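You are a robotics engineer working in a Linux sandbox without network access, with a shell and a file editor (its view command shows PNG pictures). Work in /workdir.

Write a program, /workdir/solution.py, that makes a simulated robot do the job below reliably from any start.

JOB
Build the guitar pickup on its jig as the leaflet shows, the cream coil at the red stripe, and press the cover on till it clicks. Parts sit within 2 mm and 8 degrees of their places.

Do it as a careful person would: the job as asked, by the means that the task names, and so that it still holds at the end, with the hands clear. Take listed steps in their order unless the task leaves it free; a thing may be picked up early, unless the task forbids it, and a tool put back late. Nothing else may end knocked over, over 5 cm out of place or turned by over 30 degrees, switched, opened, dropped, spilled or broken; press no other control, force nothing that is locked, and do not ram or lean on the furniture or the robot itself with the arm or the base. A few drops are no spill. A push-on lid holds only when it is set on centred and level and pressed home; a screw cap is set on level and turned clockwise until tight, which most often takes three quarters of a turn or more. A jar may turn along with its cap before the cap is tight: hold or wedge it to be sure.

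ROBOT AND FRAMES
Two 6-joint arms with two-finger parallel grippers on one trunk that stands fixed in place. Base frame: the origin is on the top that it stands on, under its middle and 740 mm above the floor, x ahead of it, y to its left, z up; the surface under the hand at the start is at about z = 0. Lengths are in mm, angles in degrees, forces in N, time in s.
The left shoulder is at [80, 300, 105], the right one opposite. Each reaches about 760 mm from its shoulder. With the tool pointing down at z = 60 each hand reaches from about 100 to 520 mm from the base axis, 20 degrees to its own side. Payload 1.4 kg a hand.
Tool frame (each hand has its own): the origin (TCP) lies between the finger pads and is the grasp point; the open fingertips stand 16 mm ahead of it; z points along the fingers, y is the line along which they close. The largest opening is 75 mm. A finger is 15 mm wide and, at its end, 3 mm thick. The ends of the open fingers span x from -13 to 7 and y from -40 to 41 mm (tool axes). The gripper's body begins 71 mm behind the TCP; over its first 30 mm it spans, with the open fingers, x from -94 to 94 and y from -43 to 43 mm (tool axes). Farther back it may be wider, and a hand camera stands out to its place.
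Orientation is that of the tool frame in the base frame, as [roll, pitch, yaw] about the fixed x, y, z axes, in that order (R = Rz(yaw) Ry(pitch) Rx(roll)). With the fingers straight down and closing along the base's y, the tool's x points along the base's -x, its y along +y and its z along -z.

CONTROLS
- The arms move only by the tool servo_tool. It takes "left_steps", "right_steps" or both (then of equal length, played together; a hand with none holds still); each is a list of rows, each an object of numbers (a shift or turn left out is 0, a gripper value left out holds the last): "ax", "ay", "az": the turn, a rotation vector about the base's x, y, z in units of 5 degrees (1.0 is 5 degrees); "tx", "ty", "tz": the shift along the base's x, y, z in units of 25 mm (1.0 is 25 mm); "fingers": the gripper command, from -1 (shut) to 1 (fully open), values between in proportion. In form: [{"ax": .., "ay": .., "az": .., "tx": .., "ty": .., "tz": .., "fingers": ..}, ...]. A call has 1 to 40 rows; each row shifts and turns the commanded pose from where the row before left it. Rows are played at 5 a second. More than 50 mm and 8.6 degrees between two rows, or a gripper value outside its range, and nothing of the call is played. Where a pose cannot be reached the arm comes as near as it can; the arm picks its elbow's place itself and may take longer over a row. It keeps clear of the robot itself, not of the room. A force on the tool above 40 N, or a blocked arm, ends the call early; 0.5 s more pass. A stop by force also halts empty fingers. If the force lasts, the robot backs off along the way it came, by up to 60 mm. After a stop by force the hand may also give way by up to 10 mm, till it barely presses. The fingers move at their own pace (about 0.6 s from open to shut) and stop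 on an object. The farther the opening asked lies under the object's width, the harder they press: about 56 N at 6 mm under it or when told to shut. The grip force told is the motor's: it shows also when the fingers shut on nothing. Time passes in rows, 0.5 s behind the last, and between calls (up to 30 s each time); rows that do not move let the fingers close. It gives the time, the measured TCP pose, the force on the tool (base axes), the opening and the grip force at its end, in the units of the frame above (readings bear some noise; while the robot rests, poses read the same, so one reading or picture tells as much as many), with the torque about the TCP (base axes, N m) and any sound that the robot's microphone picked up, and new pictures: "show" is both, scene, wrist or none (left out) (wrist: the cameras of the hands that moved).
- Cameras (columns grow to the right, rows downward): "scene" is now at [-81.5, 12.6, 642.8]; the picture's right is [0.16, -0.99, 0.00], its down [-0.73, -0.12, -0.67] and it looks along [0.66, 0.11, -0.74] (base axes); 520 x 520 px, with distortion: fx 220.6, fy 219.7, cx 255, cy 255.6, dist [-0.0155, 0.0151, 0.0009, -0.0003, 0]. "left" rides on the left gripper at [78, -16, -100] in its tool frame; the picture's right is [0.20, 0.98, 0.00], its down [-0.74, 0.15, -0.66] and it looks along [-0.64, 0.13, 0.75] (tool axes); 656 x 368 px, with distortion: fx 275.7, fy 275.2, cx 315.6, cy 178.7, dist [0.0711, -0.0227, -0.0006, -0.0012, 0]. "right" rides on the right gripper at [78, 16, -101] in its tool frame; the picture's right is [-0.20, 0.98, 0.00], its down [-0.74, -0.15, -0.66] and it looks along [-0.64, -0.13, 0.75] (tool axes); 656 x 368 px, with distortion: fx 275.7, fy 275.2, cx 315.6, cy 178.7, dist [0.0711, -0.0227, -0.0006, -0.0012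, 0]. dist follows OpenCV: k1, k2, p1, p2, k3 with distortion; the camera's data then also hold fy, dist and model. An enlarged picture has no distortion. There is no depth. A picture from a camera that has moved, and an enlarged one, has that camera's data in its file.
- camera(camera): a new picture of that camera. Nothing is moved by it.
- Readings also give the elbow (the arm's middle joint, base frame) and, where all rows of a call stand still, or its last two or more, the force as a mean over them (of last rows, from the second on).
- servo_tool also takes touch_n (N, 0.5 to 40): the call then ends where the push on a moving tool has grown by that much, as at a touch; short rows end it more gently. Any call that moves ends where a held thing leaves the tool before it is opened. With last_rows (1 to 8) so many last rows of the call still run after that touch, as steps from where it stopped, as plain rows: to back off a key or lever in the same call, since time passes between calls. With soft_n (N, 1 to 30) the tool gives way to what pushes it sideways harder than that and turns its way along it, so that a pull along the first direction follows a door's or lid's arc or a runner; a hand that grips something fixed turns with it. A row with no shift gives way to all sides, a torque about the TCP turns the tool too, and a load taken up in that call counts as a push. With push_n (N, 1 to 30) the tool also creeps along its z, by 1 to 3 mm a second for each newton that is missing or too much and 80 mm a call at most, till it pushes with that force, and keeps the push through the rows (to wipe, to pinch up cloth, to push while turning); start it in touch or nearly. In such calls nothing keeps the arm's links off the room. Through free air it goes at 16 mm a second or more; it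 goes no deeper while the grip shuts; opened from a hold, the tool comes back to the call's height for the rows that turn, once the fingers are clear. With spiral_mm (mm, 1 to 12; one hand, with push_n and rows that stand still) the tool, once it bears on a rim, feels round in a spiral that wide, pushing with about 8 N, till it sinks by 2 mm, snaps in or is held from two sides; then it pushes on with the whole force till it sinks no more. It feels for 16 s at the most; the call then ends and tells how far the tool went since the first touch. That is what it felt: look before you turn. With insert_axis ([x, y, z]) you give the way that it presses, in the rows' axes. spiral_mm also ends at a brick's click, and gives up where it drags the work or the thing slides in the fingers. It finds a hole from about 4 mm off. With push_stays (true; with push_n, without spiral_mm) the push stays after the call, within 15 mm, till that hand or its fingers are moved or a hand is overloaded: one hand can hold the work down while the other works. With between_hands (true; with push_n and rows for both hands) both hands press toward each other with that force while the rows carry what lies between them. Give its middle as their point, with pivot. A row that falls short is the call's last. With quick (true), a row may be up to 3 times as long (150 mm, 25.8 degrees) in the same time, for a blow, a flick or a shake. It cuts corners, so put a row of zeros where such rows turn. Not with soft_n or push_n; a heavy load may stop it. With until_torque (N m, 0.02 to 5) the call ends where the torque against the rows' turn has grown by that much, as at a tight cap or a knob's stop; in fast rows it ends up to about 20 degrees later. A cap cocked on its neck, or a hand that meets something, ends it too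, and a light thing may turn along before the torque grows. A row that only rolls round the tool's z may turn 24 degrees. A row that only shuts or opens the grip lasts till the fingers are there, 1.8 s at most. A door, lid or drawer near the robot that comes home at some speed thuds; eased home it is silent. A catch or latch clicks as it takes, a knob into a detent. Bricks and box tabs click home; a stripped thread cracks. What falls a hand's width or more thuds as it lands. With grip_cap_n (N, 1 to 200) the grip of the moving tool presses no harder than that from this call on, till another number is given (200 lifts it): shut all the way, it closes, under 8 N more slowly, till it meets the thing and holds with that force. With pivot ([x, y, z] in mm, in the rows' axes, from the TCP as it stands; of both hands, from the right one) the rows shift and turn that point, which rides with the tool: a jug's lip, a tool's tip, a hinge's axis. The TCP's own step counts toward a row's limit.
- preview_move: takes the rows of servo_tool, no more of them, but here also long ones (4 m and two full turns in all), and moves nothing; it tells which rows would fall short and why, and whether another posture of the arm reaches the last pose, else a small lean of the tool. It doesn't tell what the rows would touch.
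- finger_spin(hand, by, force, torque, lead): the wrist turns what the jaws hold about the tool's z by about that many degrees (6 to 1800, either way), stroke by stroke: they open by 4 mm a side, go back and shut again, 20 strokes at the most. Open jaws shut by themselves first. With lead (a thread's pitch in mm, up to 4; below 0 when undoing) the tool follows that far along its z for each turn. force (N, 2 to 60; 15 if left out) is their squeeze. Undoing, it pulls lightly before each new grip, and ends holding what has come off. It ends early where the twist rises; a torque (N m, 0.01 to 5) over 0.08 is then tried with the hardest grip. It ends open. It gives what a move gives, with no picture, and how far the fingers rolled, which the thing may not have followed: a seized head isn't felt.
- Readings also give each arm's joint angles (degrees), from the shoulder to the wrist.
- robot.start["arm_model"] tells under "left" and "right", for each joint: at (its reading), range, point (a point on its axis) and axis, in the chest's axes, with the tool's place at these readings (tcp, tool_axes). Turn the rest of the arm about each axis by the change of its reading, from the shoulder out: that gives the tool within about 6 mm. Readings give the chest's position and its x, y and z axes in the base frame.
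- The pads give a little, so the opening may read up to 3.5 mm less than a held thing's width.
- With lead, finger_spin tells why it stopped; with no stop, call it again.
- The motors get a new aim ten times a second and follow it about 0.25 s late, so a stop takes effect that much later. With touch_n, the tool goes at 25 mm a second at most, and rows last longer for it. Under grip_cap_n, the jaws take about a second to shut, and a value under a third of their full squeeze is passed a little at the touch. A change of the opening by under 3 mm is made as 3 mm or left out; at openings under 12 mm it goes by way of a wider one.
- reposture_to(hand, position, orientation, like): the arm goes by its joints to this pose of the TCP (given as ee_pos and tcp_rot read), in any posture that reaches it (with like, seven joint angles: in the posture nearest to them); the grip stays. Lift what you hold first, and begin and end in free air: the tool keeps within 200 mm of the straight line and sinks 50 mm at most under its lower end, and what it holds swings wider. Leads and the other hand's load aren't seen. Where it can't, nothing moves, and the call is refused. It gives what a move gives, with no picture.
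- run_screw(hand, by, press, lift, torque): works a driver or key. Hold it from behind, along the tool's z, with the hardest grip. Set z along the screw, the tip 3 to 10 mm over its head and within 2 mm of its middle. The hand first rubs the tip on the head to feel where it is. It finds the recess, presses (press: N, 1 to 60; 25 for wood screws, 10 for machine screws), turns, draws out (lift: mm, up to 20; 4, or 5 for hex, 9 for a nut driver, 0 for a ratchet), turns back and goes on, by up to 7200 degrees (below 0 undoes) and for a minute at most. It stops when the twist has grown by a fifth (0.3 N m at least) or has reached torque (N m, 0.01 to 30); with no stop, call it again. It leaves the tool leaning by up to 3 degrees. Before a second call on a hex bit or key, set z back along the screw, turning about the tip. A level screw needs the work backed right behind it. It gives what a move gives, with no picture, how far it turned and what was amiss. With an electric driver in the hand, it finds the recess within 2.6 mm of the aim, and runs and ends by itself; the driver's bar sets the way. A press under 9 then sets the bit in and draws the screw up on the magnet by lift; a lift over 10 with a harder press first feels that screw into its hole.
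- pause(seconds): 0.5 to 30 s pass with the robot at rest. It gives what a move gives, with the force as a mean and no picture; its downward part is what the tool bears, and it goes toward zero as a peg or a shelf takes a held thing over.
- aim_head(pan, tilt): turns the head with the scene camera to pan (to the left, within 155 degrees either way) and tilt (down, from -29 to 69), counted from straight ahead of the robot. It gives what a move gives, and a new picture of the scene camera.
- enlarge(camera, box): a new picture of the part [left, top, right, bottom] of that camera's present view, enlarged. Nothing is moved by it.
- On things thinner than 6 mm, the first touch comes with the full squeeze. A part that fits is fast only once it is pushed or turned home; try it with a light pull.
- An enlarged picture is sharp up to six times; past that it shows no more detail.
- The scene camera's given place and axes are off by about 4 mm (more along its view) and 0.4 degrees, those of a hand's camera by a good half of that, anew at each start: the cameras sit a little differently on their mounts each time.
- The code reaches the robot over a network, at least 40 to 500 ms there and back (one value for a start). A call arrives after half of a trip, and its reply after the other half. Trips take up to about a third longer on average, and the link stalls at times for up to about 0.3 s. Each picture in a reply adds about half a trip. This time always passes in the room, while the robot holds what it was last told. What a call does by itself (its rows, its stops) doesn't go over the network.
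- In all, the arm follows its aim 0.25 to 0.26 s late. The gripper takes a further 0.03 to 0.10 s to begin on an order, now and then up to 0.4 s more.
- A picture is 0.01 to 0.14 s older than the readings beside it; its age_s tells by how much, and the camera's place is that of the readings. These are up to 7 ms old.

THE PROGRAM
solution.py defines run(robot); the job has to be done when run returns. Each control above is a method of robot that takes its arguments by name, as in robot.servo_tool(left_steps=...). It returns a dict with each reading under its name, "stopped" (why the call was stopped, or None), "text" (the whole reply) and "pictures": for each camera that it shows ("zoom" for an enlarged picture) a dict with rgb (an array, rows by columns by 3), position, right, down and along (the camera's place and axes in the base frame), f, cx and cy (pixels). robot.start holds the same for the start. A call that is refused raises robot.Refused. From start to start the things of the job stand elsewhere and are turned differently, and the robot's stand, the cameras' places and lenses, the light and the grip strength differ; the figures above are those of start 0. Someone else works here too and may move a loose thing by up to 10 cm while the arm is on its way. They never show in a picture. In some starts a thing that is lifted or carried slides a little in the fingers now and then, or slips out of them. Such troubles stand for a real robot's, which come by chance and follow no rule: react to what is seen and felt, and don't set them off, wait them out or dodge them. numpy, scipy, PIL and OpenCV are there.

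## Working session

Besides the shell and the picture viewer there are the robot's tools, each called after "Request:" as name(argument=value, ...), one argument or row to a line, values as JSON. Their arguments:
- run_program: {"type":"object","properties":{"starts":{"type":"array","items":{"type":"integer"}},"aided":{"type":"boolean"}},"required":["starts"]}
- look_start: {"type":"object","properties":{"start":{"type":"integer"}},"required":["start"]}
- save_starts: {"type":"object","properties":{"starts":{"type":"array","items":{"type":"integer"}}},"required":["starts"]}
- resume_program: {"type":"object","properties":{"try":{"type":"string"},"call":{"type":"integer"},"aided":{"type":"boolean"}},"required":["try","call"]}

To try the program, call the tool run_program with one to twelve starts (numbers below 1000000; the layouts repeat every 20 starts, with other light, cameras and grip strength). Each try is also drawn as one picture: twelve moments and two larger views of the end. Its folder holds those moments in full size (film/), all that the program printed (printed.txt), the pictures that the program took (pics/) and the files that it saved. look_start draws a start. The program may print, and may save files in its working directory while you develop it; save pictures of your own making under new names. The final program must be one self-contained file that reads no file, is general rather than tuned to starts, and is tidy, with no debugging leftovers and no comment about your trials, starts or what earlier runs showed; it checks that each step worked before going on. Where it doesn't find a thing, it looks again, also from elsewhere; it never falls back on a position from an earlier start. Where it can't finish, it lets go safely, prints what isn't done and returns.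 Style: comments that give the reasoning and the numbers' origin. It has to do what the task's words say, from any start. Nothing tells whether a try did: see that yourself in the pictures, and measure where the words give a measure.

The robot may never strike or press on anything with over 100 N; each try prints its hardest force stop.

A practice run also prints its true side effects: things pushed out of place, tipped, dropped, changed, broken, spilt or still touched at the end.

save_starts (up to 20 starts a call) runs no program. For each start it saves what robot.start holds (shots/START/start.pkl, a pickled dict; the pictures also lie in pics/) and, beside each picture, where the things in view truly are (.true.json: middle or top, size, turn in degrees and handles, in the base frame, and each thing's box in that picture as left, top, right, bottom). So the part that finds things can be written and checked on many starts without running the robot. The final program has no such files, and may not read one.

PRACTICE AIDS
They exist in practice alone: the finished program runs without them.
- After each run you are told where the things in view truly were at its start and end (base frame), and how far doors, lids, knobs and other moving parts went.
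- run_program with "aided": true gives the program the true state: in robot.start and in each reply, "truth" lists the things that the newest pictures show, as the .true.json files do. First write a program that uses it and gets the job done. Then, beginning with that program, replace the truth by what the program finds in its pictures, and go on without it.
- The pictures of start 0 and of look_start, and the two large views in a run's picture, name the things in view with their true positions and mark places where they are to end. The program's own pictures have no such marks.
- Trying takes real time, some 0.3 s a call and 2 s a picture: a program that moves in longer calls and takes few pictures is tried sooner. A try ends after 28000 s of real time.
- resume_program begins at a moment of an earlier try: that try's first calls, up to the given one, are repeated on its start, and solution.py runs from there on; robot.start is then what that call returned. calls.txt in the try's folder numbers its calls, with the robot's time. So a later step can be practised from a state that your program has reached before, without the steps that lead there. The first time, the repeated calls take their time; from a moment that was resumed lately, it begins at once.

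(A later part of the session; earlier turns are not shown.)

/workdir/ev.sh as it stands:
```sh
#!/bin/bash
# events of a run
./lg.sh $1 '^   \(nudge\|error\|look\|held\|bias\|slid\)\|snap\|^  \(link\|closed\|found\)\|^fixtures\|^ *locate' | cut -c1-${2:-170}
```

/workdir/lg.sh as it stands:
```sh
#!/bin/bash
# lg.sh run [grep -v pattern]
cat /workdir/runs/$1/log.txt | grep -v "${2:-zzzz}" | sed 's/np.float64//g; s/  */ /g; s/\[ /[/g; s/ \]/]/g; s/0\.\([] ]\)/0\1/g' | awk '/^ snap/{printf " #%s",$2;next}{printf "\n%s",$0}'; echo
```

Request:
run_program(
  starts=[11,12,13,14,15,18],
)

```text
start 11: the program ran to its end; ended at 1462 s after 838 calls; force stops 0; side effects: hb gold is still touched; picture: runs/035_start11/film.png
truly, at the start (base frame, mm): pickup baseplate middle [353.0, 223.0, 29.0], turned -83.0 degrees; bar magnet middle [363.0, 139.0, 23.0], turned -83.0 degrees; maple spacer middle [313.0, 133.0, 23.0], turned -83.0 degrees; maple spacer middle [269.0, 128.0, 23.0], turned -83.0 degrees; cream coil bobbin middle [257.0, 276.0, 15.0], turned 106.0 degrees; black coil bobbin middle [302.0, 279.0, 16.0], turned 98.0 degrees; silver pole piece middle [393.0, -189.0, 9.0], turned -73.0 degrees; silver pole piece middle [363.0, -329.0, 9.0], turned -38.0 degrees; gold pole piece middle [400.0, -287.0, 2.0], turned -90.0 degrees; gold pole piece middle [400.0, -263.0, 2.0], turned -90.0 degrees; open pickup cover middle [353.0, -225.0, 22.0], turned -90.0 degrees; red mini plug middle [374.0, 312.0, 5.0], turned 90.0 degrees; red mini plug middle [374.0, 348.0, 5.0], turned 90.0 degrees; red harness lead middle [449.0, 330.0, 2.0]; blue mini plug middle [374.0, -352.0, 5.0], turned 90.0 degrees; red mini plug middle [374.0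, 382.0, 5.0], turned 90.0 degrees
truly, at the end (base frame, mm): pickup baseplate middle [300.0, -20.0, 33.0], turned -90.0 degrees; bar magnet middle [300.0, -20.0, 36.0], turned -90.0 degrees; maple spacer middle [285.0, -20.0, 36.0], turned -90.0 degrees; cream coil bobbin middle [291.0, -21.0, 45.0], turned 90.0 degrees; black coil bobbin middle [309.0, -21.0, 45.0], turned 90.0 degrees; silver pole piece middle [291.0, -25.0, 42.0], turned 154.0 degrees; silver pole piece middle [291.0, -15.0, 42.0], turned 120.0 degrees; silver pole piece middle [244.0, -54.0, 2.0], turned -48.0 degrees; silver pole piece middle [291.0, -5.0, 42.0], turned 121.0 degrees; silver pole piece middle [291.0, 5.0, 42.0], turned 63.0 degrees; silver pole piece middle [291.0, -35.0, 42.0], turned 167.0 degrees; gold pole piece middle [309.0, 4.0, 42.0], turned -109.0 degrees; gold pole piece middle [309.0, -5.0, 42.0], turned -135.0 degrees; gold pole piece middle [309.0, -25.0, 42.0], turned -21.0 degrees; gold pole piece middle [219.0, -16.0, 15.0], turned 37.0 degrees; gold pole piece middle [309.0, -35.0, 42.0], turned 155.0 degrees

start 12: the program ran to its end; ended at 942 s after 573 calls; force stops 0; side effects: none; picture: runs/035_start12/film.png
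truly, at the start (base frame, mm): pickup baseplate middle [352.0, 328.0, 29.0], turned -89.0 degrees; bar magnet middle [354.0, 243.0, 23.0], turned -89.0 degrees; maple spacer middle [304.0, 241.0, 23.0], turned -89.0 degrees; maple spacer middle [259.0, 240.0, 23.0], turned -89.0 degrees; cream coil bobbin middle [230.0, 343.0, 18.0], turned 37.0 degrees; black coil bobbin middle [299.0, 326.0, 18.0], turned -89.0 degrees; gold pole piece middle [382.0, -212.0, 21.0], turned -150.0 degrees; open pickup cover middle [350.0, -83.0, 22.0], turned -27.0 degrees; blue mini plug middle [374.0, -288.0, 5.0], turned 90.0 degrees; blue mini plug middle [374.0, -322.0, 5.0], turned 90.0 degrees; blue mini plug middle [374.0, -252.0, 5.0], turned 90.0 degrees; blue harness lead middle [449.0, -270.0, 2.0]; blue mini plug middle [374.0, -358.0, 5.0], turned 90.0 degrees; coil parts board middle [308.0, 286.0, 14.0], turned -89.0 degrees; blue harness lead middle [449.0, -340.0, 2.0]; blue mini plug middle [374.0, -392.0, 5.0], turned 90.0 degrees
truly, at the end (base frame, mm): pickup baseplate middle [300.0, 80.0, 33.0], turned 90.0 degrees; bar magnet middle [300.0, 80.0, 36.0], turned -90.0 degrees; cream coil bobbin middle [291.0, 80.0, 45.0], turned 90.0 degrees; black coil bobbin middle [309.0, 80.0, 45.0], turned -90.0 degrees; silver pole piece middle [291.0, 85.0, 42.0], turned -51.0 degrees; silver pole piece middle [291.0, 55.0, 42.0], turned -138.0 degrees; silver pole piece middle [291.0, 65.0, 42.0], turned 106.0 degrees; silver pole piece middle [291.0, 95.0, 42.0], turned -58.0 degrees; silver pole piece middle [291.0, 75.0, 42.0], turned -51.0 degrees; silver pole piece middle [291.0, 105.0, 42.0], turned 56.0 degrees; gold pole piece middle [309.0, 85.0,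 42.0], turned -32.0 degrees; gold pole piece middle [309.0, 65.0, 42.0], turned 79.0 degrees; gold pole piece middle [309.0, 95.0, 42.0], turned 33.0 degrees; gold pole piece middle [309.0, 55.0, 42.0], turned -14.0 degrees; gold pole piece middle [309.0, 75.0, 42.0], turned -30.0 degrees; gold pole piece middle [309.0, 105.0, 42.0], turned 24.0 degrees
The pickup is built.

start 13: the program ran to its end; ended at 1263 s after 800 calls; force stops 0; side effects: none; picture: runs/035_start13/film.png
truly, at the start (base frame, mm): pickup baseplate middle [360.0, 307.0, 29.0], turned -101.0 degrees; bar magnet middle [345.0, 223.0, 23.0], turned -101.0 degrees; maple spacer middle [296.0, 232.0, 23.0], turned -101.0 degrees; maple spacer middle [252.0, 240.0, 23.0], turned -101.0 degrees; cream coil bobbin middle [221.0, 339.0, 14.0], turned 29.0 degrees; black coil bobbin middle [311.0, 382.0, 15.0], turned -69.0 degrees; silver pole piece middle [353.0, -226.0, 9.0], turned -4.0 degrees; silver pole piece middle [394.0, -215.0, 9.0], turned 157.0 degrees; gold pole piece middle [400.0, -83.0, 9.0], turned -151.0 degrees; open pickup cover middle [353.0, -125.0, 22.0], turned -90.0 degrees; blue mini plug middle [374.0, -288.0, 5.0], turned 90.0 degrees; blue mini plug middle [374.0, -322.0, 5.0], turned 90.0 degrees; blue mini plug middle [374.0, -252.0, 5.0], turned 90.0 degrees; blue harness lead middle [449.0, -270.0, 2.0]; blue mini plug middle [374.0, -358.0, 5.0], turned 90.0 degrees; coil parts board middle [309.0, 276.0, 14.0], turned -101.0 degrees
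truly, at the end (base frame, mm): pickup baseplate middle [300.0, 80.0, 33.0], turned 90.0 degrees; bar magnet middle [300.0, 80.0, 36.0], turned -90.0 degrees; cream coil bobbin middle [291.0, 80.0, 45.0], turned 90.0 degrees; black coil bobbin middle [309.0, 80.0, 45.0], turned -90.0 degrees; silver pole piece middle [291.0, 95.0, 42.0], turned -140.0 degrees; silver pole piece middle [291.0, 105.0, 42.0], turned 102.0 degrees; silver pole piece middle [291.0, 55.0, 42.0], turned -140.0 degrees; silver pole piece middle [291.0, 75.0, 42.0], turned -62.0 degrees; silver pole piece middle [291.0, 85.0, 42.0], turned -136.0 degrees; silver pole piece middle [291.0, 65.0, 42.0], turned -140.0 degrees; gold pole piece middle [309.0, 105.0, 42.0], turned 19.0 degrees; gold pole piece middle [309.0, 55.0, 42.0], turned 143.0 degrees; gold pole piece middle [309.0, 65.0, 42.0], turned 170.0 degrees; gold pole piece middle [309.0, 85.0, 42.0], turned 5.0 degrees; gold pole piece middle [309.0, 95.0, 42.0], turned -71.0 degrees; gold pole piece middle [309.0, 75.0, 42.0], turned -10.0 degrees
The pickup is built.

start 14: the program ran to its end; ended at 1319 s after 955 calls; force stops 0; side effects: none; picture: runs/035_start14/film.png
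truly, at the start (base frame, mm): pickup baseplate middle [350.0, 225.0, 29.0], turned -90.0 degrees; bar magnet middle [350.0, 140.0, 23.0], turned -90.0 degrees; maple spacer middle [300.0, 140.0, 23.0], turned -90.0 degrees; maple spacer middle [255.0, 140.0, 23.0], turned -90.0 degrees; cream coil bobbin middle [233.0, 274.0, 18.0], turned -45.0 degrees; black coil bobbin middle [297.0, 225.0, 18.0], turned -90.0 degrees; silver pole piece middle [385.0, -202.0, 21.0], turned 108.0 degrees; silver pole piece middle [400.0, -286.0, 2.0], turned -102.0 degrees; silver pole piece middle [372.0, -139.0, 21.0], turned 98.0 degrees; silver pole piece middle [390.0, -116.0, 9.0], turned 113.0 degrees; silver pole piece middle [394.0, -142.0, 9.0], turned 108.0 degrees; gold pole piece middle [392.0, -323.0, 9.0], turned -109.0 degrees; gold pole piece middle [389.0, -166.0, 21.0], turned 173.0 degrees; open pickup cover middle [338.0, -308.0, 22.0], turned -102.0 degrees; red mini plug middle [374.0, 312.0, 5.0], turned 90.0 degrees; red mini plug middle [374.0, 348.0, 5.0], turned 90.0 degrees
truly, at the end (base frame, mm): pickup baseplate middle [300.0, -20.0, 33.0], turned -90.0 degrees; cream coil bobbin middle [291.0, -21.0, 45.0], turned -90.0 degrees; black coil bobbin middle [309.0, -21.0, 45.0], turned -90.0 degrees; silver pole piece middle [291.0, 4.0, 42.0], turned 146.0 degrees; silver pole piece middle [291.0, -46.0, 42.0], turned -145.0 degrees; silver pole piece middle [291.0, -6.0, 42.0], turned -10.0 degrees; silver pole piece middle [291.0, -26.0, 42.0], turned 113.0 degrees; silver pole piece middle [291.0, -36.0, 42.0], turned 126.0 degrees; silver pole piece middle [291.0, -15.0, 42.0], turned 154.0 degrees; gold pole piece middle [309.0, -45.0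, 42.0], turned -28.0 degrees; gold pole piece middle [309.0, -26.0, 42.0], turned -160.0 degrees; gold pole piece middle [309.0, -6.0, 42.0], turned 109.0 degrees; gold pole piece middle [309.0, 4.0, 42.0], turned 89.0 degrees; gold pole piece middle [309.0, -15.0, 42.0], turned -118.0 degrees; gold pole piece middle [309.0, -36.0, 42.0], turned 174.0 degrees; open pickup cover middle [300.0, -20.0, 42.0], turned -90.0 degrees
The pickup is built.

start 15: the program ran to its end; ended at 904 s after 576 calls; force stops 0; side effects: none; picture: runs/035_start15/film.png
truly, at the start (base frame, mm): pickup baseplate middle [350.0, 225.0, 29.0], turned -90.0 degrees; bar magnet middle [350.0, 140.0, 23.0], turned -90.0 degrees; maple spacer middle [300.0, 140.0, 23.0], turned -90.0 degrees; maple spacer middle [255.0, 140.0, 23.0], turned -90.0 degrees; cream coil bobbin middle [254.0, 267.0, 18.0], turned 105.0 degrees; black coil bobbin middle [406.0, 70.0, 6.0], turned -142.0 degrees; silver pole piece middle [374.0, -257.0, 21.0], turned 105.0 degrees; gold pole piece middle [361.0, -236.0, 21.0], turned 5.0 degrees; gold pole piece middle [344.0, -280.0, 21.0], turned 145.0 degrees; open pickup cover middle [367.0, -169.0, 22.0], turned -49.0 degrees; red mini plug middle [374.0, 312.0, 5.0], turned 90.0 degrees; red mini plug middle [374.0, 348.0, 5.0], turned 90.0 degrees; red harness lead middle [449.0, 330.0, 2.0]; blue mini plug middle [374.0, -352.0, 5.0], turned 90.0 degrees; red mini plug middle [374.0, 382.0, 5.0], turned 90.0 degrees; blue harness lead middle [449.0, -370.0, 2.0]
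truly, at the end (base frame, mm): pickup baseplate middle [300.0, -20.0, 33.0], turned -90.0 degrees; cream coil bobbin middle [291.0, -21.0, 45.0], turned 90.0 degrees; black coil bobbin middle [309.0, -21.0, 45.0], turned -90.0 degrees; silver pole piece middle [291.0, -26.0, 42.0], turned -63.0 degrees; silver pole piece middle [291.0, 4.0, 42.0], turned -60.0 degrees; silver pole piece middle [291.0, -36.0, 42.0], turned 107.0 degrees; silver pole piece middle [291.0, -6.0, 42.0], turned -13.0 degrees; silver pole piece middle [291.0, -46.0, 42.0], turned 134.0 degrees; silver pole piece middle [291.0, -16.0, 42.0], turned 32.0 degrees; gold pole piece middle [309.0, 4.0, 42.0], turned 46.0 degrees; gold pole piece middle [309.0, -46.0, 42.0], turned 40.0 degrees; gold pole piece middle [309.0, -26.0, 42.0], turned 100.0 degrees; gold pole piece middle [309.0, -6.0, 42.0], turned 120.0 degrees; gold pole piece middle [309.0, -16.0, 42.0], turned -168.0 degrees; gold pole piece middle [309.0, -36.0, 42.0], turned 64.0 degrees; open pickup cover middle [300.0, -20.0, 42.0], turned 90.0 degrees
The pickup is built.

start 18: the program ran to its end; ended at 1087 s after 731 calls; force stops 0; side effects: none; picture: runs/035_start18/film.png
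truly, at the start (base frame, mm): pickup baseplate middle [361.0, 221.0, 29.0], turned -93.0 degrees; bar magnet middle [356.0, 136.0, 23.0], turned -93.0 degrees; maple spacer middle [306.0, 139.0, 23.0], turned -93.0 degrees; maple spacer middle [261.0, 142.0, 23.0], turned -93.0 degrees; cream coil bobbin middle [238.0, 292.0, 15.0], turned 89.0 degrees; black coil bobbin middle [210.0, 86.0, 6.0], turned 92.0 degrees; silver pole piece middle [380.0, -142.0, 21.0], turned 161.0 degrees; silver pole piece middle [353.0, -275.0, 21.0], turned 33.0 degrees; silver pole piece middle [388.0, -331.0, 9.0], turned 129.0 degrees; gold pole piece middle [364.0, -306.0, 21.0], turned 6.0 degrees; open pickup cover middle [404.0, -177.0, 18.0], turned 179.0 degrees; red mini plug middle [374.0, 312.0, 5.0], turned 90.0 degrees; red mini plug middle [374.0, 348.0, 5.0], turned 90.0 degrees; red harness lead middle [449.0, 330.0, 2.0]; blue mini plug middle [374.0, -352.0, 5.0], turned 90.0 degrees; red mini plug middle [374.0, 382.0, 5.0], turned 90.0 degrees
truly, at the end (base frame, mm): pickup baseplate middle [300.0, -20.0, 33.0], turned -90.0 degrees; bar magnet middle [300.0, -19.0, 36.0], turned -90.0 degrees; cream coil bobbin middle [291.0, -20.0, 45.0], turned -90.0 degrees; black coil bobbin middle [309.0, -20.0, 45.0], turned 90.0 degrees; silver pole piece middle [291.0, -15.0, 42.0], turned 179.0 degrees; silver pole piece middle [291.0, -25.0, 42.0], turned -100.0 degrees; silver pole piece middle [291.0, -35.0, 42.0], turned 176.0 degrees; silver pole piece middle [291.0, 5.0, 42.0], turned -115.0 degrees; silver pole piece middle [291.0, -5.0, 42.0], turned 86.0 degrees; silver pole piece middle [291.0, -45.0, 42.0], turned -178.0 degrees; gold pole piece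 middle [309.0, 5.0, 42.0], turned 79.0 degrees; gold pole piece middle [309.0, -15.0, 42.0], turned -120.0 degrees; gold pole piece middle [309.0, -25.0, 42.0], turned -179.0 degrees; gold pole piece middle [309.0, -35.0, 42.0], turned 170.0 degrees; gold pole piece middle [309.0, -5.0, 42.0], turned 66.0 degrees; gold pole piece middle [309.0, -45.0, 42.0], turned -80.0 degrees
The pickup is built.
```

```bash
cd /workdir; tail -n 30 runs/035_start11/log.txt | cut -c1-300; grep -n "WATCHDOG\|CRASH\|Traceback" runs/035_start11/log.txt | head; wc -l dev/src/*
```

```text
   held [-0.09  0.   -0.09  0.    0.5   0.02] 0.71 20
   look 0 dbias [ 2.65  1.98 -3.47  0.48 -0.05  1.82] jig 0.30/110 coil_board 0.65/360 bobbin 0.43/76 sd [0.26 0.48 0.74]
   bias right [ 67.   9. 102.  60.  90. -65.] [ 2.95 -2.74  3.38 -6.38  0.16  0.49]
      snap 346
   error [  4.   -44.67  -1.55  -1.54  -0.44] h 79.5 miss 22.42
   nudge [-2.11  4.3   8.01 -4.16  1.93  1.59] got [-1.56  4.6   8.15 -4.36  2.34  2.44]
   error [3.88 0.15 0.45 0.45 3.77] h 19.1 miss 1.94
   nudge [ 0.    1.42  0.   -0.93  1.07  0.  ] got [-0.17  1.84 -0.11 -0.88  1.02  0.04]
   error [-0.32  0.68  1.06  1.05  4.07] h 10.9 miss 0.50
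   held [-0.07  0.   -0.07  0.    0.39  0.01] 0.73 20
   look 0 dbias [ 0.54  1.25 -2.01  1.7  -0.32  1.06] jig 0.67/157 coil_board 0.80/341 baseplate 0.70/85 bobbin 0.73/285 bobbin 0.68/145 sd [0.08 0.2  0.25]
   bias right [ 66.  16. 110.  54.  94. -63.] [ 3.49 -1.49  1.37 -4.68 -0.16  1.55]
      snap 347
   error [ 2.35 -2.66  1.14  1.14  4.53] h 12.2 miss 1.77
WATCHDOG WATCHDOG 838 calls 2301 s File "/workdir/dev/src/i_job.py", line 343, in steer
    course.go(hover + 0.5 + room)
    ~~~~~~~~~^^^^^^^^^^^^^^^^^^^^
  File "/workdir/dev/src/i_job.py", line 52, in go
    self.arm.nudge(dq, together=True, **how)
    ~~~~~~~~~~~~~~^^^^^^^^^^^^^^^^^^^^^^^^^^
  File "/workdir/dev/src/d_arm.py", line 201, in nudge
    reply = self.play(aims + [end])
  File "/workdir/dev/src/d_arm.py", line 133, in play
    reply = self.note(self.robot.servo_tool(**{self.hand + "_steps": rows[k:k + 40]}, **options))
                      ~~~~~~~~~~~~~~~~~~~~~^^^^^^^^^^^^^^^^^^^^^^^^^^^^^^^^^^^^^^^^^^^^^^^^^^^^^
  File "/workdir/dev/lib.py", line 51, in f
    if s.n>1800 or time.time()-s.t0>LIMIT: raise Watchdog('WATCHDOG %d calls %d s'%(s.n,time.time()-s.t0))
                                           ^^^^^^^^^^^^^^^^^^^^^^^^^^^^^^^^^^^^^^^^^^^^^^^^^^^^^^^^^^^^^^^
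lib.Watchdog: WATCHDOG 838 calls 2301 s

1949:WATCHDOG WATCHDOG 838 calls 2301 s File "/workdir/dev/src/i_job.py", line 343, in steer
1961:    if s.n>1800 or time.time()-s.t0>LIMIT: raise Watchdog('WATCHDOG %d calls %d s'%(s.n,time.time()-s.t0))
1963:lib.Watchdog: WATCHDOG 838 calls 2301 s
   231 dev/src/a_geom.py
   122 dev/src/b_parts.py
   360 dev/src/c_view.py
   255 dev/src/d_arm.py
   121 dev/src/e_things.py
   189 dev/src/f_plan.py
   382 dev/src/g_find.py
   147 dev/src/h_table.py
   656 dev/src/i_job.py
    11 dev/src/j_run.py
  2474 total
```

```bash
cd /workdir; ./ev.sh 035_start11 200 | head -150
```

```text
mount left [-2.84 1. -0.05 -0.07 -0.02 -0.03] [(0.57), (0.58)]
mount right [4.51 0.72 -1.73 0.26 -0.04 -0.16] [(0.56), (0.67)]
MAP ba 0.60 mag0.75 spw0.68 spw0.68 boc0.75 bob0.75 co 0.68 pog0.83 pog0.65 pog0.63 pog0.63 pog0.62 pos0.61 pos0.61 pog0.59 pos0.59 pos0.58 pos0.57 pos0.53 pos0.35
== 0 baseplate try 0 call 16 t 12.4 cpu 19
grip baseplate [351.79 221.97 28.82] [-0 0 1.] True left cost 0.0 36.0 43.0 tool [0.99 0.11 0 0 0 -1.]
 PLACED [0.04 0.21 -0.09 -0.04 0.19 -0.08] 0.72
== 1 magnet try 0 call 47 t 87.1 cpu 21
grip magnet [361.45 137.41 22.91] [-0 0 1.] True left cost 0.0 12.3 19.3 tool [0.99 0.12 0 0 0 -1.]
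NOT IN
 PLACED [-0.21 0.29 -0.11 0.26 0.05 -0.1] 0.78
== 2 spacer try 0 call 84 t 142.6 cpu 24
grip spacer [311.8 131.63 22.92] [0 0 1.] True left cost 0.0 4.0 11.0 tool [0.99 0.12 0 0 -0 -1.]
 PLACED [0.17 0.22 -0.07 0.22 0.09 -0.21] 0.83
== 3 spacer try 0 call 120 t 193.7 cpu 28
grip spacer [267.1 126.38 22.93] [-0 0 1.] True left cost 0.0 4.0 11.0 tool [0.99 0.12 0 0 0 -1.]
 PLACED [-0.19 0.19 -0.07 0.21 0.02 0.55] 0.85
== 4 cream coil try 0 call 143 t 231.0 cpu 30
grip bobbin [255.41 274.42 15.16] [-0.3 0.03 0.95] True left cost 1.2 17.3 24.3 tool [0.96 0.27 -0.03 0.05 -0.3 -0.95]
 PLACED [-0.22 0.39 0.03 0.22 -0.24 0.03] 0.74
== 5 black coil try 0 call 181 t 287.9 cpu 34
grip bobbin [301.16 277.34 15.66] [-0.32 0 0.95] True left cost 1.4 66.7 73.7 tool [-0.13 0.94 -0.32 0.04 -0.31 -0.95]
 PLACED [-0.11 0.21 0.08 0.1 0.04 0.02] 0.87
== 6 silver pole try 0 call 209 t 335.4 cpu 37
grip pole [360.89 -330.75 9.] [-0 -0 1.] True right cost 0.0 4.76 11.76 tool [0.87 0.5 -0 -0 -0 -1.]
 revised True [0.07 0.09 -0 0.02 -0.02 -0.16] [('silver', (0.52), np.float32(0.15))]
 PLACED [0.02 -0.02 0.16 0.05 0.1 -0] 0.57
 filling 0.09 0.15 0.54
== 7 silver pole try 0 call 242 t 397.1 cpu 43
grip pole [310.24 -152.33 21.] [-0 0 1.] True right cost 0.0 4.76 11.76 tool [-0.5 0.87 0 -0 0 -1.]
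 revised True [-0.1 -0.22 0 0.03 0.02 0.05] [('gold', (0.81), np.float32(1.19)), ('silver', (0.72), np.float32(0.15)), ('gold', (0.67), np.float32(1.21))]
 PLACED [0.01 -0.03 -0.11 0.1 0.03 0] 0.56
 filling 0.09 0.16 0.62
== 8 silver pole try 0 call 287 t 456.8 cpu 50
grip pole [205.05 -199.29 9.] [-0 -0 1.] True right cost 0.0 4.76 11.76 tool [-0.5 0.87 0 -0 -0 -1.]
 revised True [0.22 -0.26 -0 0.04 -0 -0] [('silver', (0.57), np.float32(0.12))]
 PLACED [-0.01 -0.02 -0.22 0.09 -0.03 0] 0.66
 filling 0.09 0.15 0.62
== 9 silver pole try 0 call 323 t 513.1 cpu 56
grip pole [334.97 -282.74 21.] [-0 0 1.] True right cost 0.0 4.76 11.76 tool [0 1. -0 -0 0 -1.]
 revised True [0.13 0.33 0.01 -0.03 0.05 -0.03] [('silver', (0.78), np.float32(0.16))]
 PLACED [-0.02 -0 -0.26 0.05 -0.14 0] 0.6
 filling 0.09 0.15 0.59
== 10 silver pole try 0 call 352 t 557.9 cpu 60
NO GRIP; inspecting [282.28 -331.62 2.38]
 revised True [-0.35 -0.17 0.01 -0 0 -0.9] [('silver', (0.56), np.float32(0.11))]
== 10 silver pole try 1 call 355 t 567.2 cpu 66
grip pole [281.93 -331.79 2.39] [-0 1. -0] True right cost 4.2 4.76 11.76 tool [1. -0.07 -0 0.04 0.57 -0.82]
 POOR jig 0.22/28 coil_board 0.41/52 bobbin 0.86/302 baseplate 0.43/119
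 POOR jig 0.30/73 coil_board 0.36/63 bobbin 0.88/287 baseplate 0.55/125
 PLACED [-0.02 0.03 -0.06 -0.15 -0.04 -0] 0.67
 filling 0.07 0.12 0.70
== 11 silver pole try 0 call 399 t 647.0 cpu 76
grip pole [390.88 -190.67 9.] [-0 -0 1.] True right cost 0.6 4.76 11.76 tool [-0.26 0.97 0 -0.13 -0.04 -0.99]
 revised True [0.34 -1.25 -0 -0.03 -0 0.37] [('silver', (0.55), np.float32(0.16))]
 PLACED [0.09 0 7.73 0.01 0.3 0.01] 0.52
 filling 0.18 0.30 0.75
== 12 gold pole try 0 call 437 t 706.6 cpu 82
grip pole [340.15 -162.66 21.01] [-0 0 1.] True right cost 0.0 4.76 11.76 tool [-0.5 0.87 0 -0 0 -1.]
 revised True [-0.01 -0 -0.01 -0.02 0.01 -0.53] [('gold', (0.83), np.float32(1.19)), ('gold', (0.72), np.float32(1.21))]
 PLACED [0.01 -0.03 -0.23 0.11 0.03 -0] 0.64
 filling 0.35 1.43 0.34
== 13 gold pole try 0 call 466 t 751.3 cpu 87
grip pole [308.26 -170.53 21.] [-0 -0 1.] True right cost 0.0 4.76 11.76 tool [-0.5 0.87 0 -0 -0 -1.]
 revised True [-0.02 -0.12 -0.01 -0 0 0.03] [('gold', (0.68), np.float32(1.21))]
 PLACED [-0.01 -0.01 -0.29 0.04 -0.05 0] 0.71
 filling 0.33 1.36 0.39
== 14 gold pole try 0 call 495 t 797.1 cpu 92
grip pole [219.1 -282.56 21.] [-0 -0 1.] True right cost 0.0 4.76 11.76 tool [0 1. 0 -0 -0 -1.]
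 revised True [-0.01 0.22 0.01 -0.04 -0.01 0.01] [('gold', (0.69), np.float32(1.29))]
 PLACED [0.02 -0.03 -0.06 0.09 0.1 -0] 0.82
 filling 0.36 1.44 0.33
== 15 gold pole try 0 call 525 t 849.9 cpu 96
NO GRIP; inspecting [196.92 -253.6 2.38]
 revised True [0.04 -0.02 -0 -0 0 0.03] [('gold', (0.56), np.float32(1.36))]
== 15 gold pole try 1 call 528 t 860.1 cpu 104
grip pole [196.97 -253.62 2.38] [-0 1. 0] False right cost 2.2 4.76 11.76 tool [-0.23 0.97 -0 -0.27 -0.06 -0.96]
AGAIN
AGAIN
AGAIN
TROUBLE the fingers do not come down round the part call 596
== 15 gold pole try 2 call 596 t 983.8 cpu 112
MAP co 0.69 pog0.62 pog0.61 pog0.61
NO GRIP; inspecting [197.11 -253.36 2.41]
 revised True [-0.05 -0.25 -0.01 0 0 0.65] [('gold', (0.53), np.float32(1.37))]
== 15 gold pole try 3 call 612 t 1013.6 cpu 124
grip pole [197.05 -253.61 2.4] [0 1. 0] False right cost 3.2 18.0 25.0 tool [-0.97 -0.24 -0 0.07 -0.27 -0.96]
AGAIN
ASIDE [220 -20 2.68] [0 1. 0]
== 15 gold pole try 4 call 657 t 1104.0 cpu 140
NO GRIP; inspecting [221.17 -15.69 2.38]
 revised True [-0.31 0.14 0 0.01 -0.01 2.86] [('gold', (0.57), np.float32(1.37))]
== 15 gold pole try 5 call 660 t 1118.3 cpu 152
grip pole [220.86 -15.55 2.38] [0 1. -0] True right cost 4.8 4.76 11.76 tool [-0.74 0.67 0 0.43 0.48 -0.77]
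 PLACED [-0.01 -0.04 -0.13 0.14 -0.05 0] 0.68
 filling -0.01 0.04 1.43
TROUBLE the part is not to be seen in its place call 694
== 15 gold pole try 6 call 694 t 1185.8 cpu 163
MAP co 0.69 pog0.62 pog0.60
 PLACED [-0.01 -0.02 -0.28 0.05 -0.03 0] 0.57
 filling 0.34 1.36 0.42
== 16 gold pole try 0 call 710 t 1211.4 cpu 167
NO GRIP; inspecting [397.83 -264.35 2.39]
 revised True [-0.47 -0.51 -0.01 -0 0.01 0.16] [('gold', (0.6), np.float32(1.26)), ('gold', (0.57), np.float32(1.26))]
== 16 gold pole try 1 call 713 t 1220.3 cpu 172
grip pole [397.35 -264.86 2.37] [-0 1. 0] False right cost 0.0 4.76 11.76 tool [0.01 1. -0 0 -0 -1.]
LENIENT 1
ASIDE [220 -20 2.68] [0 1. 0]
== 16 gold pole try 2 call 743 t 1275.2 cpu 179
NO GRIP; inspecting [220.18 -17.99 2.38]
 revised True [0.67 0.28 0.01 -0 -0 -1.07] [('gold', (0.6), np.float32(1.26))]
== 16 gold pole try 3 call 746 t 1288.8 cpu 189
grip pole [220.86 -17.71 2.39] [0 1. -0] True right cost 4.8 4.76 11.76 tool [0.02 1. -0 0.64 -0.01 -0.77]
 POOR jig 0.26/158 pole_board 0.44/175 coil_board 0.37/70 bobbin 0.50/174 baseplate 0.19/36 bobbin 0.56/208
 PLACED [-0.01 -0.01 0.04 0.03 -0.06 0] 0.62
 filling -0.01 0.00 1.41
TROUBLE the part is not to be seen in its place call 782
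== 16 gold pole try 4 call 782 t 1355.9 cpu 199
MAP co 0.70 pog0.60
 PLACED [-0.03 0.03 -0.21 -0.11 -0.09 0] 0.71
 filling 0.33 1.42 0.36
== 17 gold pole try 0 call 798 t 1381.5 cpu 204
NO GRIP; inspecting [397.74 -288.74 2.38]
 revised True [-0.67 -0.86 -0.01 -0 0.01 0.08] [('gold', (0.6), np.float32(1.27))]
== 17 gold pole try 1 call 801 t 1388.8 cpu 207
MAP co 0.70 pog0.60
NO GRIP; inspecting [397.75 -288.84 2.38]
 revised True [-0.6 -0.24 -0.01 -0 0 0.22] [('gold', (0.55), np.float32(1.27))]
== 17 gold pole try 2 call 817 t 1415.8 cpu 215
grip pole [397.15 -289.08 2.38] [-0 1. -0] False right cost 0.0 4.76 11.76 tool [0 1. 0 -0 0 -1.]
ASIDE [220 -20 2.68] [0 1. 0]
WATCHDOG WATCHDOG 838 calls 2301 s File "/workdir/dev/src/i_job.py", line 343, in steer
 course.go(hover + 0.5 + room)
 ~~~~~~~~~^^^^^^^^^^^^^^^^^^^^
 File "/workdir/dev/src/i_job.py", line 52, in go
 self.arm.nudge(dq, together=True, **how)
 ~~~~~~~~~~~~~~^^^^^^^^^^^^^^^^^^^^^^^^^^
 File "/workdir/dev/src/d_arm.py", line 201, in nudge
 reply = self.play(aims + [end])
 File "/workdir/dev/src/d_arm.py", line 133, in play
 reply = self.note(self.robot.servo_tool(**{self.hand + "_steps": rows[k:k + 40]}, **options))
 ~~~~~~~~~~~~~~~~~~~~~^^^^^^^^^^^^^^^^^^^^^^^^^^^^^^^^^^^^^^^^^^^^^^^^^^^^^
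 File "/workdir/dev/lib.py", line 51, in f
 if s.n>1800 or time.time()-s.t0>LIMIT: raise Watchdog('WATCHDOG %d calls %d s'%(s.n,time.time()-s.t0))
 ^^^^^^^^^^^^^^^^^^^^^^^^^^^^^^^^^^^^^^^^^^^^^^^^^^^^^^^^^^^^^^^
lib.Watchdog: WATCHDOG 838 calls 2301 s
```

```bash
cd /workdir; awk '/== 11 silver pole try 0/,/== 12 gold/' runs/035_start11/log.txt | cut -c1-220
```

```text
== 11 silver pole try 0 call 399 t 647.0 cpu 76
grip pole [ 390.88 -190.67    9.  ] [-0. -0.  1.] True right cost 0.6 4.76 11.76 tool [-0.26  0.97  0.   -0.13 -0.04 -0.99]
   look 0 dbias [-2.52  1.21  0.75 -0.09 -0.48  0.67] pole_board 0.82/110 cover 0.79/149 sd [0.44 0.82 0.67]
   bias right [13. 31. 77. 74. 87.  2.] [ 1.75 -2.52  2.38 -2.15  2.51  1.27]
      snap 182
   look 280 dbias [-0.05 -0.04  0.07 -0.01 -0.06 -0.06] pole_board 0.81/77 sd [0.78 1.22 1.5 ]
      snap 183
  revised True [ 0.34 -1.25 -0.   -0.03 -0.    0.37] [('silver', np.float64(0.55), np.float32(0.16))]
      snap 184
   error [-0.73 14.47  0.23 -0.21  3.89] h 51.9 miss 16.21
   nudge [ 2.52  5.68  0.   -0.69  0.   -1.32] got [ 2.96  5.15 -0.2  -1.1  -0.06 -1.05]
   error [-1.34 -3.87 -0.41  1.11 -0.1 ] h 21.3 miss 4.56
   nudge [0.   0.   0.   0.53 1.01 0.  ] got [-0.12  0.04 -0.13  0.91  1.17  0.08]
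   error [ 0.85  1.45  1.03  0.47 -0.06] h 22.5 miss 1.87
   look 280 dbias [-0.28 -0.03  1.04 -0.97 -0.99 -0.48] pole_board 0.67/74 pole 0.69/56 sd [0.74 0.73 1.33]
      snap 185
   error [ 0.89  0.29 -0.28  0.87 -0.15] h 17.9 miss 1.04
   nudge [ 0.    0.87  0.   -0.19  0.    0.  ] got [-0.02  1.02  0.11 -0.18  0.04  0.01]
   error [ 0.45  0.4  -0.29  1.05 -0.13] h 11.5 miss 0.67
   look 280 dbias [-0.13 -0.06  0.18 -0.18 -0.26 -0.14] pole_board 0.75/72 pole 0.76/56 sd [0.7  0.64 1.25]
      snap 186
   error [ 0.22  0.33 -0.56  1.09 -0.08] h 11.1 miss 0.49
   nudge [0.   1.92 0.   0.   0.   0.  ] got [ 0.    1.56 -0.11  0.15  0.06 -0.02]
   nudge [0.   0.46 0.   0.   0.   0.  ] got [ 0.    0.01  0.03 -0.04 -0.    0.  ]
   nudge [0.   0.43 0.   0.   0.   0.  ] got [-0.   -0.   -0.02  0.02  0.   -0.  ]
   nudge [0.   0.44 0.   0.   0.   0.  ] got [ 0.    0.08 -0.1   0.12 -0.    0.  ]
   nudge [0.   0.44 0.   0.   0.   0.  ] got [ 0.05  0.25 -0.38  0.32 -0.01  0.05]
   nudge [0.   0.46 0.   0.   0.   0.  ] got [-0.07  0.14 -0.18  0.14 -0.09 -0.07]
   look 280 dbias [-0.28 -0.04  0.27 -0.12 -0.53 -0.42] pole_board 0.74/69 pole 0.69/56 sd [0.63 0.6  1.22]
      snap 187
   nudge [0.   0.34 0.   0.   0.   0.  ] got [-0.06  0.02 -0.01 -0.04  0.   -0.08]
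   error [ 0.5   1.17 -1.08  0.54 -0.18] h 1.8 miss 0.51
  closed 3.3 4.76
   look 200 dbias [-0.01 -0.12  0.04  0.11  0.1   0.07] pole_board 0.85/44 pole 0.38/13 sd [0.69 0.55 1.34]
      snap 188
  link [-0.97  0.    2.75 -0.    1.1   0.01] 0.38
   held [ 0.03  0.03  0.04 -0.03 -0.39 -0.  ] 0.49 25
   look 0 dbias [ 1.63  0.21 -0.85 -2.15 -0.9   0.73] jig 0.68/180 coil_board 0.88/99 bobbin 0.68/233 baseplate 0.72/84 bobbin 0.87/195 sd [0.36 0.27 0.45]
   bias right [ 53.  26.  78.  79.  93. -36.] [ 2.64 -2.6   3.11 -5.48 -0.13  0.96]
      snap 189
   error [  4.41 -17.61  -3.89   1.01  -0.01] h 41.9 miss 47.77
   nudge [ 0.    3.2   0.    3.    2.87 -6.15] got [ 0.11  3.36 -0.29  2.95  3.07 -5.93]
   error [-0.76 -1.64  0.95  0.71  0.01] h 28.1 miss 4.77
   nudge [0.   1.25 0.   0.37 0.08 0.  ] got [-0.04  1.21 -0.07  0.4   0.1  -0.03]
   error [-0.35  0.06  1.39  0.53  0.01] h 22.0 miss 0.94
   held [ 0.01 -0.04 -0.01 -0.03  0.06 -0.  ] 0.53 23
   look 200 dbias [ 0.09  0.16  0.25 -0.43 -0.15  0.14] jig 0.78/141 bobbin 0.73/127 baseplate 0.73/60 sd [0.3  0.28 0.34]
      snap 190
   error [ 0.04 -0.42  1.36  0.79  0.01] h 19.6 miss 1.12
   nudge [ 0.   -0.32  0.    0.07  0.07  0.  ] got [-0.   -0.41 -0.21  0.01  0.03  0.  ]
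   error [-0.53 -1.09  1.33  0.85  0.01] h 22.6 miss 3.19
   held [ 0.04 -0.05  0.01 -0.02  0.28 -0.01] 0.43 23
   look 200 dbias [ 0.02 -0.03  0.07 -0.06 -0.02 -0.01] jig 0.77/147 bobbin 0.73/137 baseplate 0.74/63 sd [0.3  0.28 0.3 ]
      snap 191
   error [-0.27 -0.29  1.53  0.88  0.01] h 22.3 miss 1.05
   nudge [ 0.    0.    0.    0.23 -0.26 -1.47] got [ 0.08  0.18 -0.29  0.19 -0.15 -1.52]
   error [-0.85 -1.38  1.55  0.54  0.01] h 22.4 miss 4.28
   held [ 0.01 -0.07 -0.01  0.1   0.03  0.01] 0.46 23
   look 200 dbias [-0.   -0.04  0.03 -0.05  0.07  0.01] jig 0.77/146 bobbin 0.82/141 baseplate 0.73/58 sd [0.29 0.29 0.28]
      snap 192
   error [-1.31 -0.72  1.23  0.8   0.01] h 22.4 miss 3.92
   nudge [ 0.    0.    0.    0.28 -0.21  0.  ] got [ 0.14  0.12 -0.25  0.33 -0.2   0.07]
   error [ 0.15 -1.29  1.33  0.5   0.01] h 22.7 miss 3.40
   held [-0.01 -0.01 -0.01 -0.13 -0.12 -0.02] 0.5 25
   look 200 dbias [ 0.01 -0.02  0.1  -0.07  0.05  0.05] jig 0.79/145 bobbin 0.81/133 baseplate 0.69/58 sd [0.29 0.28 0.29]
      snap 193
   error [-0.28 -0.41  1.19  0.39  0.  ] h 22.5 miss 1.30
   nudge [0.  0.  0.  0.1 0.  0. ] got [ 0.08  0.07 -0.11  0.09 -0.06  0.09]
   error [ 0.27 -0.91  1.2   0.33  0.  ] h 22.5 miss 2.49
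   held [ 0.02 -0.02  0.01  0.08  0.12  0.01] 0.55 25
   look 200 dbias [ 0.    0.01  0.01 -0.01  0.02  0.03] jig 0.77/145 bobbin 0.79/132 baseplate 0.74/58 sd [0.29 0.28 0.29]
      snap 194
   error [-0.15 -0.16  1.44  0.64  0.01] h 22.5 miss 0.79
   nudge [0.   1.84 0.   0.   0.   0.  ] got [ 0.06  1.67 -0.19  0.12  0.02  0.12]
   nudge [0.   0.36 0.   0.   0.   0.  ] got [ 0.01  0.57 -0.05  0.04  0.01 -0.  ]
   held [ 0.   -0.03 -0.01 -0.17 -0.04 -0.02] 0.5 12
   look 200 dbias [ 0.    0.16 -0.15  0.16 -0.   -0.01] jig 0.78/128 bobbin 0.64/96 baseplate 0.72/51 sd [0.27 0.27 0.32]
      snap 195
   error [ 0.28  0.38  2.2  -0.09  0.01] h 11.0 miss 2.20
   nudge [ 0.   -3.97  0.    0.    0.    0.  ] got [-0.1  -3.61  0.14 -0.25 -0.21 -0.13]
   look 200 dbias [-0.12 -0.28  0.17 -0.07 -0.24 -0.17] jig 0.78/176 bobbin 0.77/257 baseplate 0.68/55 sd [0.28 0.27 0.28]
      snap 196
     locate [ 0.06 -0.    0.03  0.    0.2  -0.  ] 0.38
     locate [-0.05  0.02  2.74 -0.08 -0.12 -0.  ] 0.3
     locate [-0.04  0.04  5.47 -0.15 -0.06 -0.01] 0.46
     locate [0.09 0.   7.73 0.01 0.3  0.01] 0.52
     locate [-0.01 -0.01  9.84  0.07  0.08 -0.  ] 0.36
     locate [-0.04  0.01 12.57 -0.01 -0.01 -0.01] 0.23
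      snap 197
  PLACED [0.09 0.   7.73 0.01 0.3  0.01] 0.52
   filling 0.18 0.30 0.75
== 12 gold pole try 0 call 437 t 706.6 cpu 82
```

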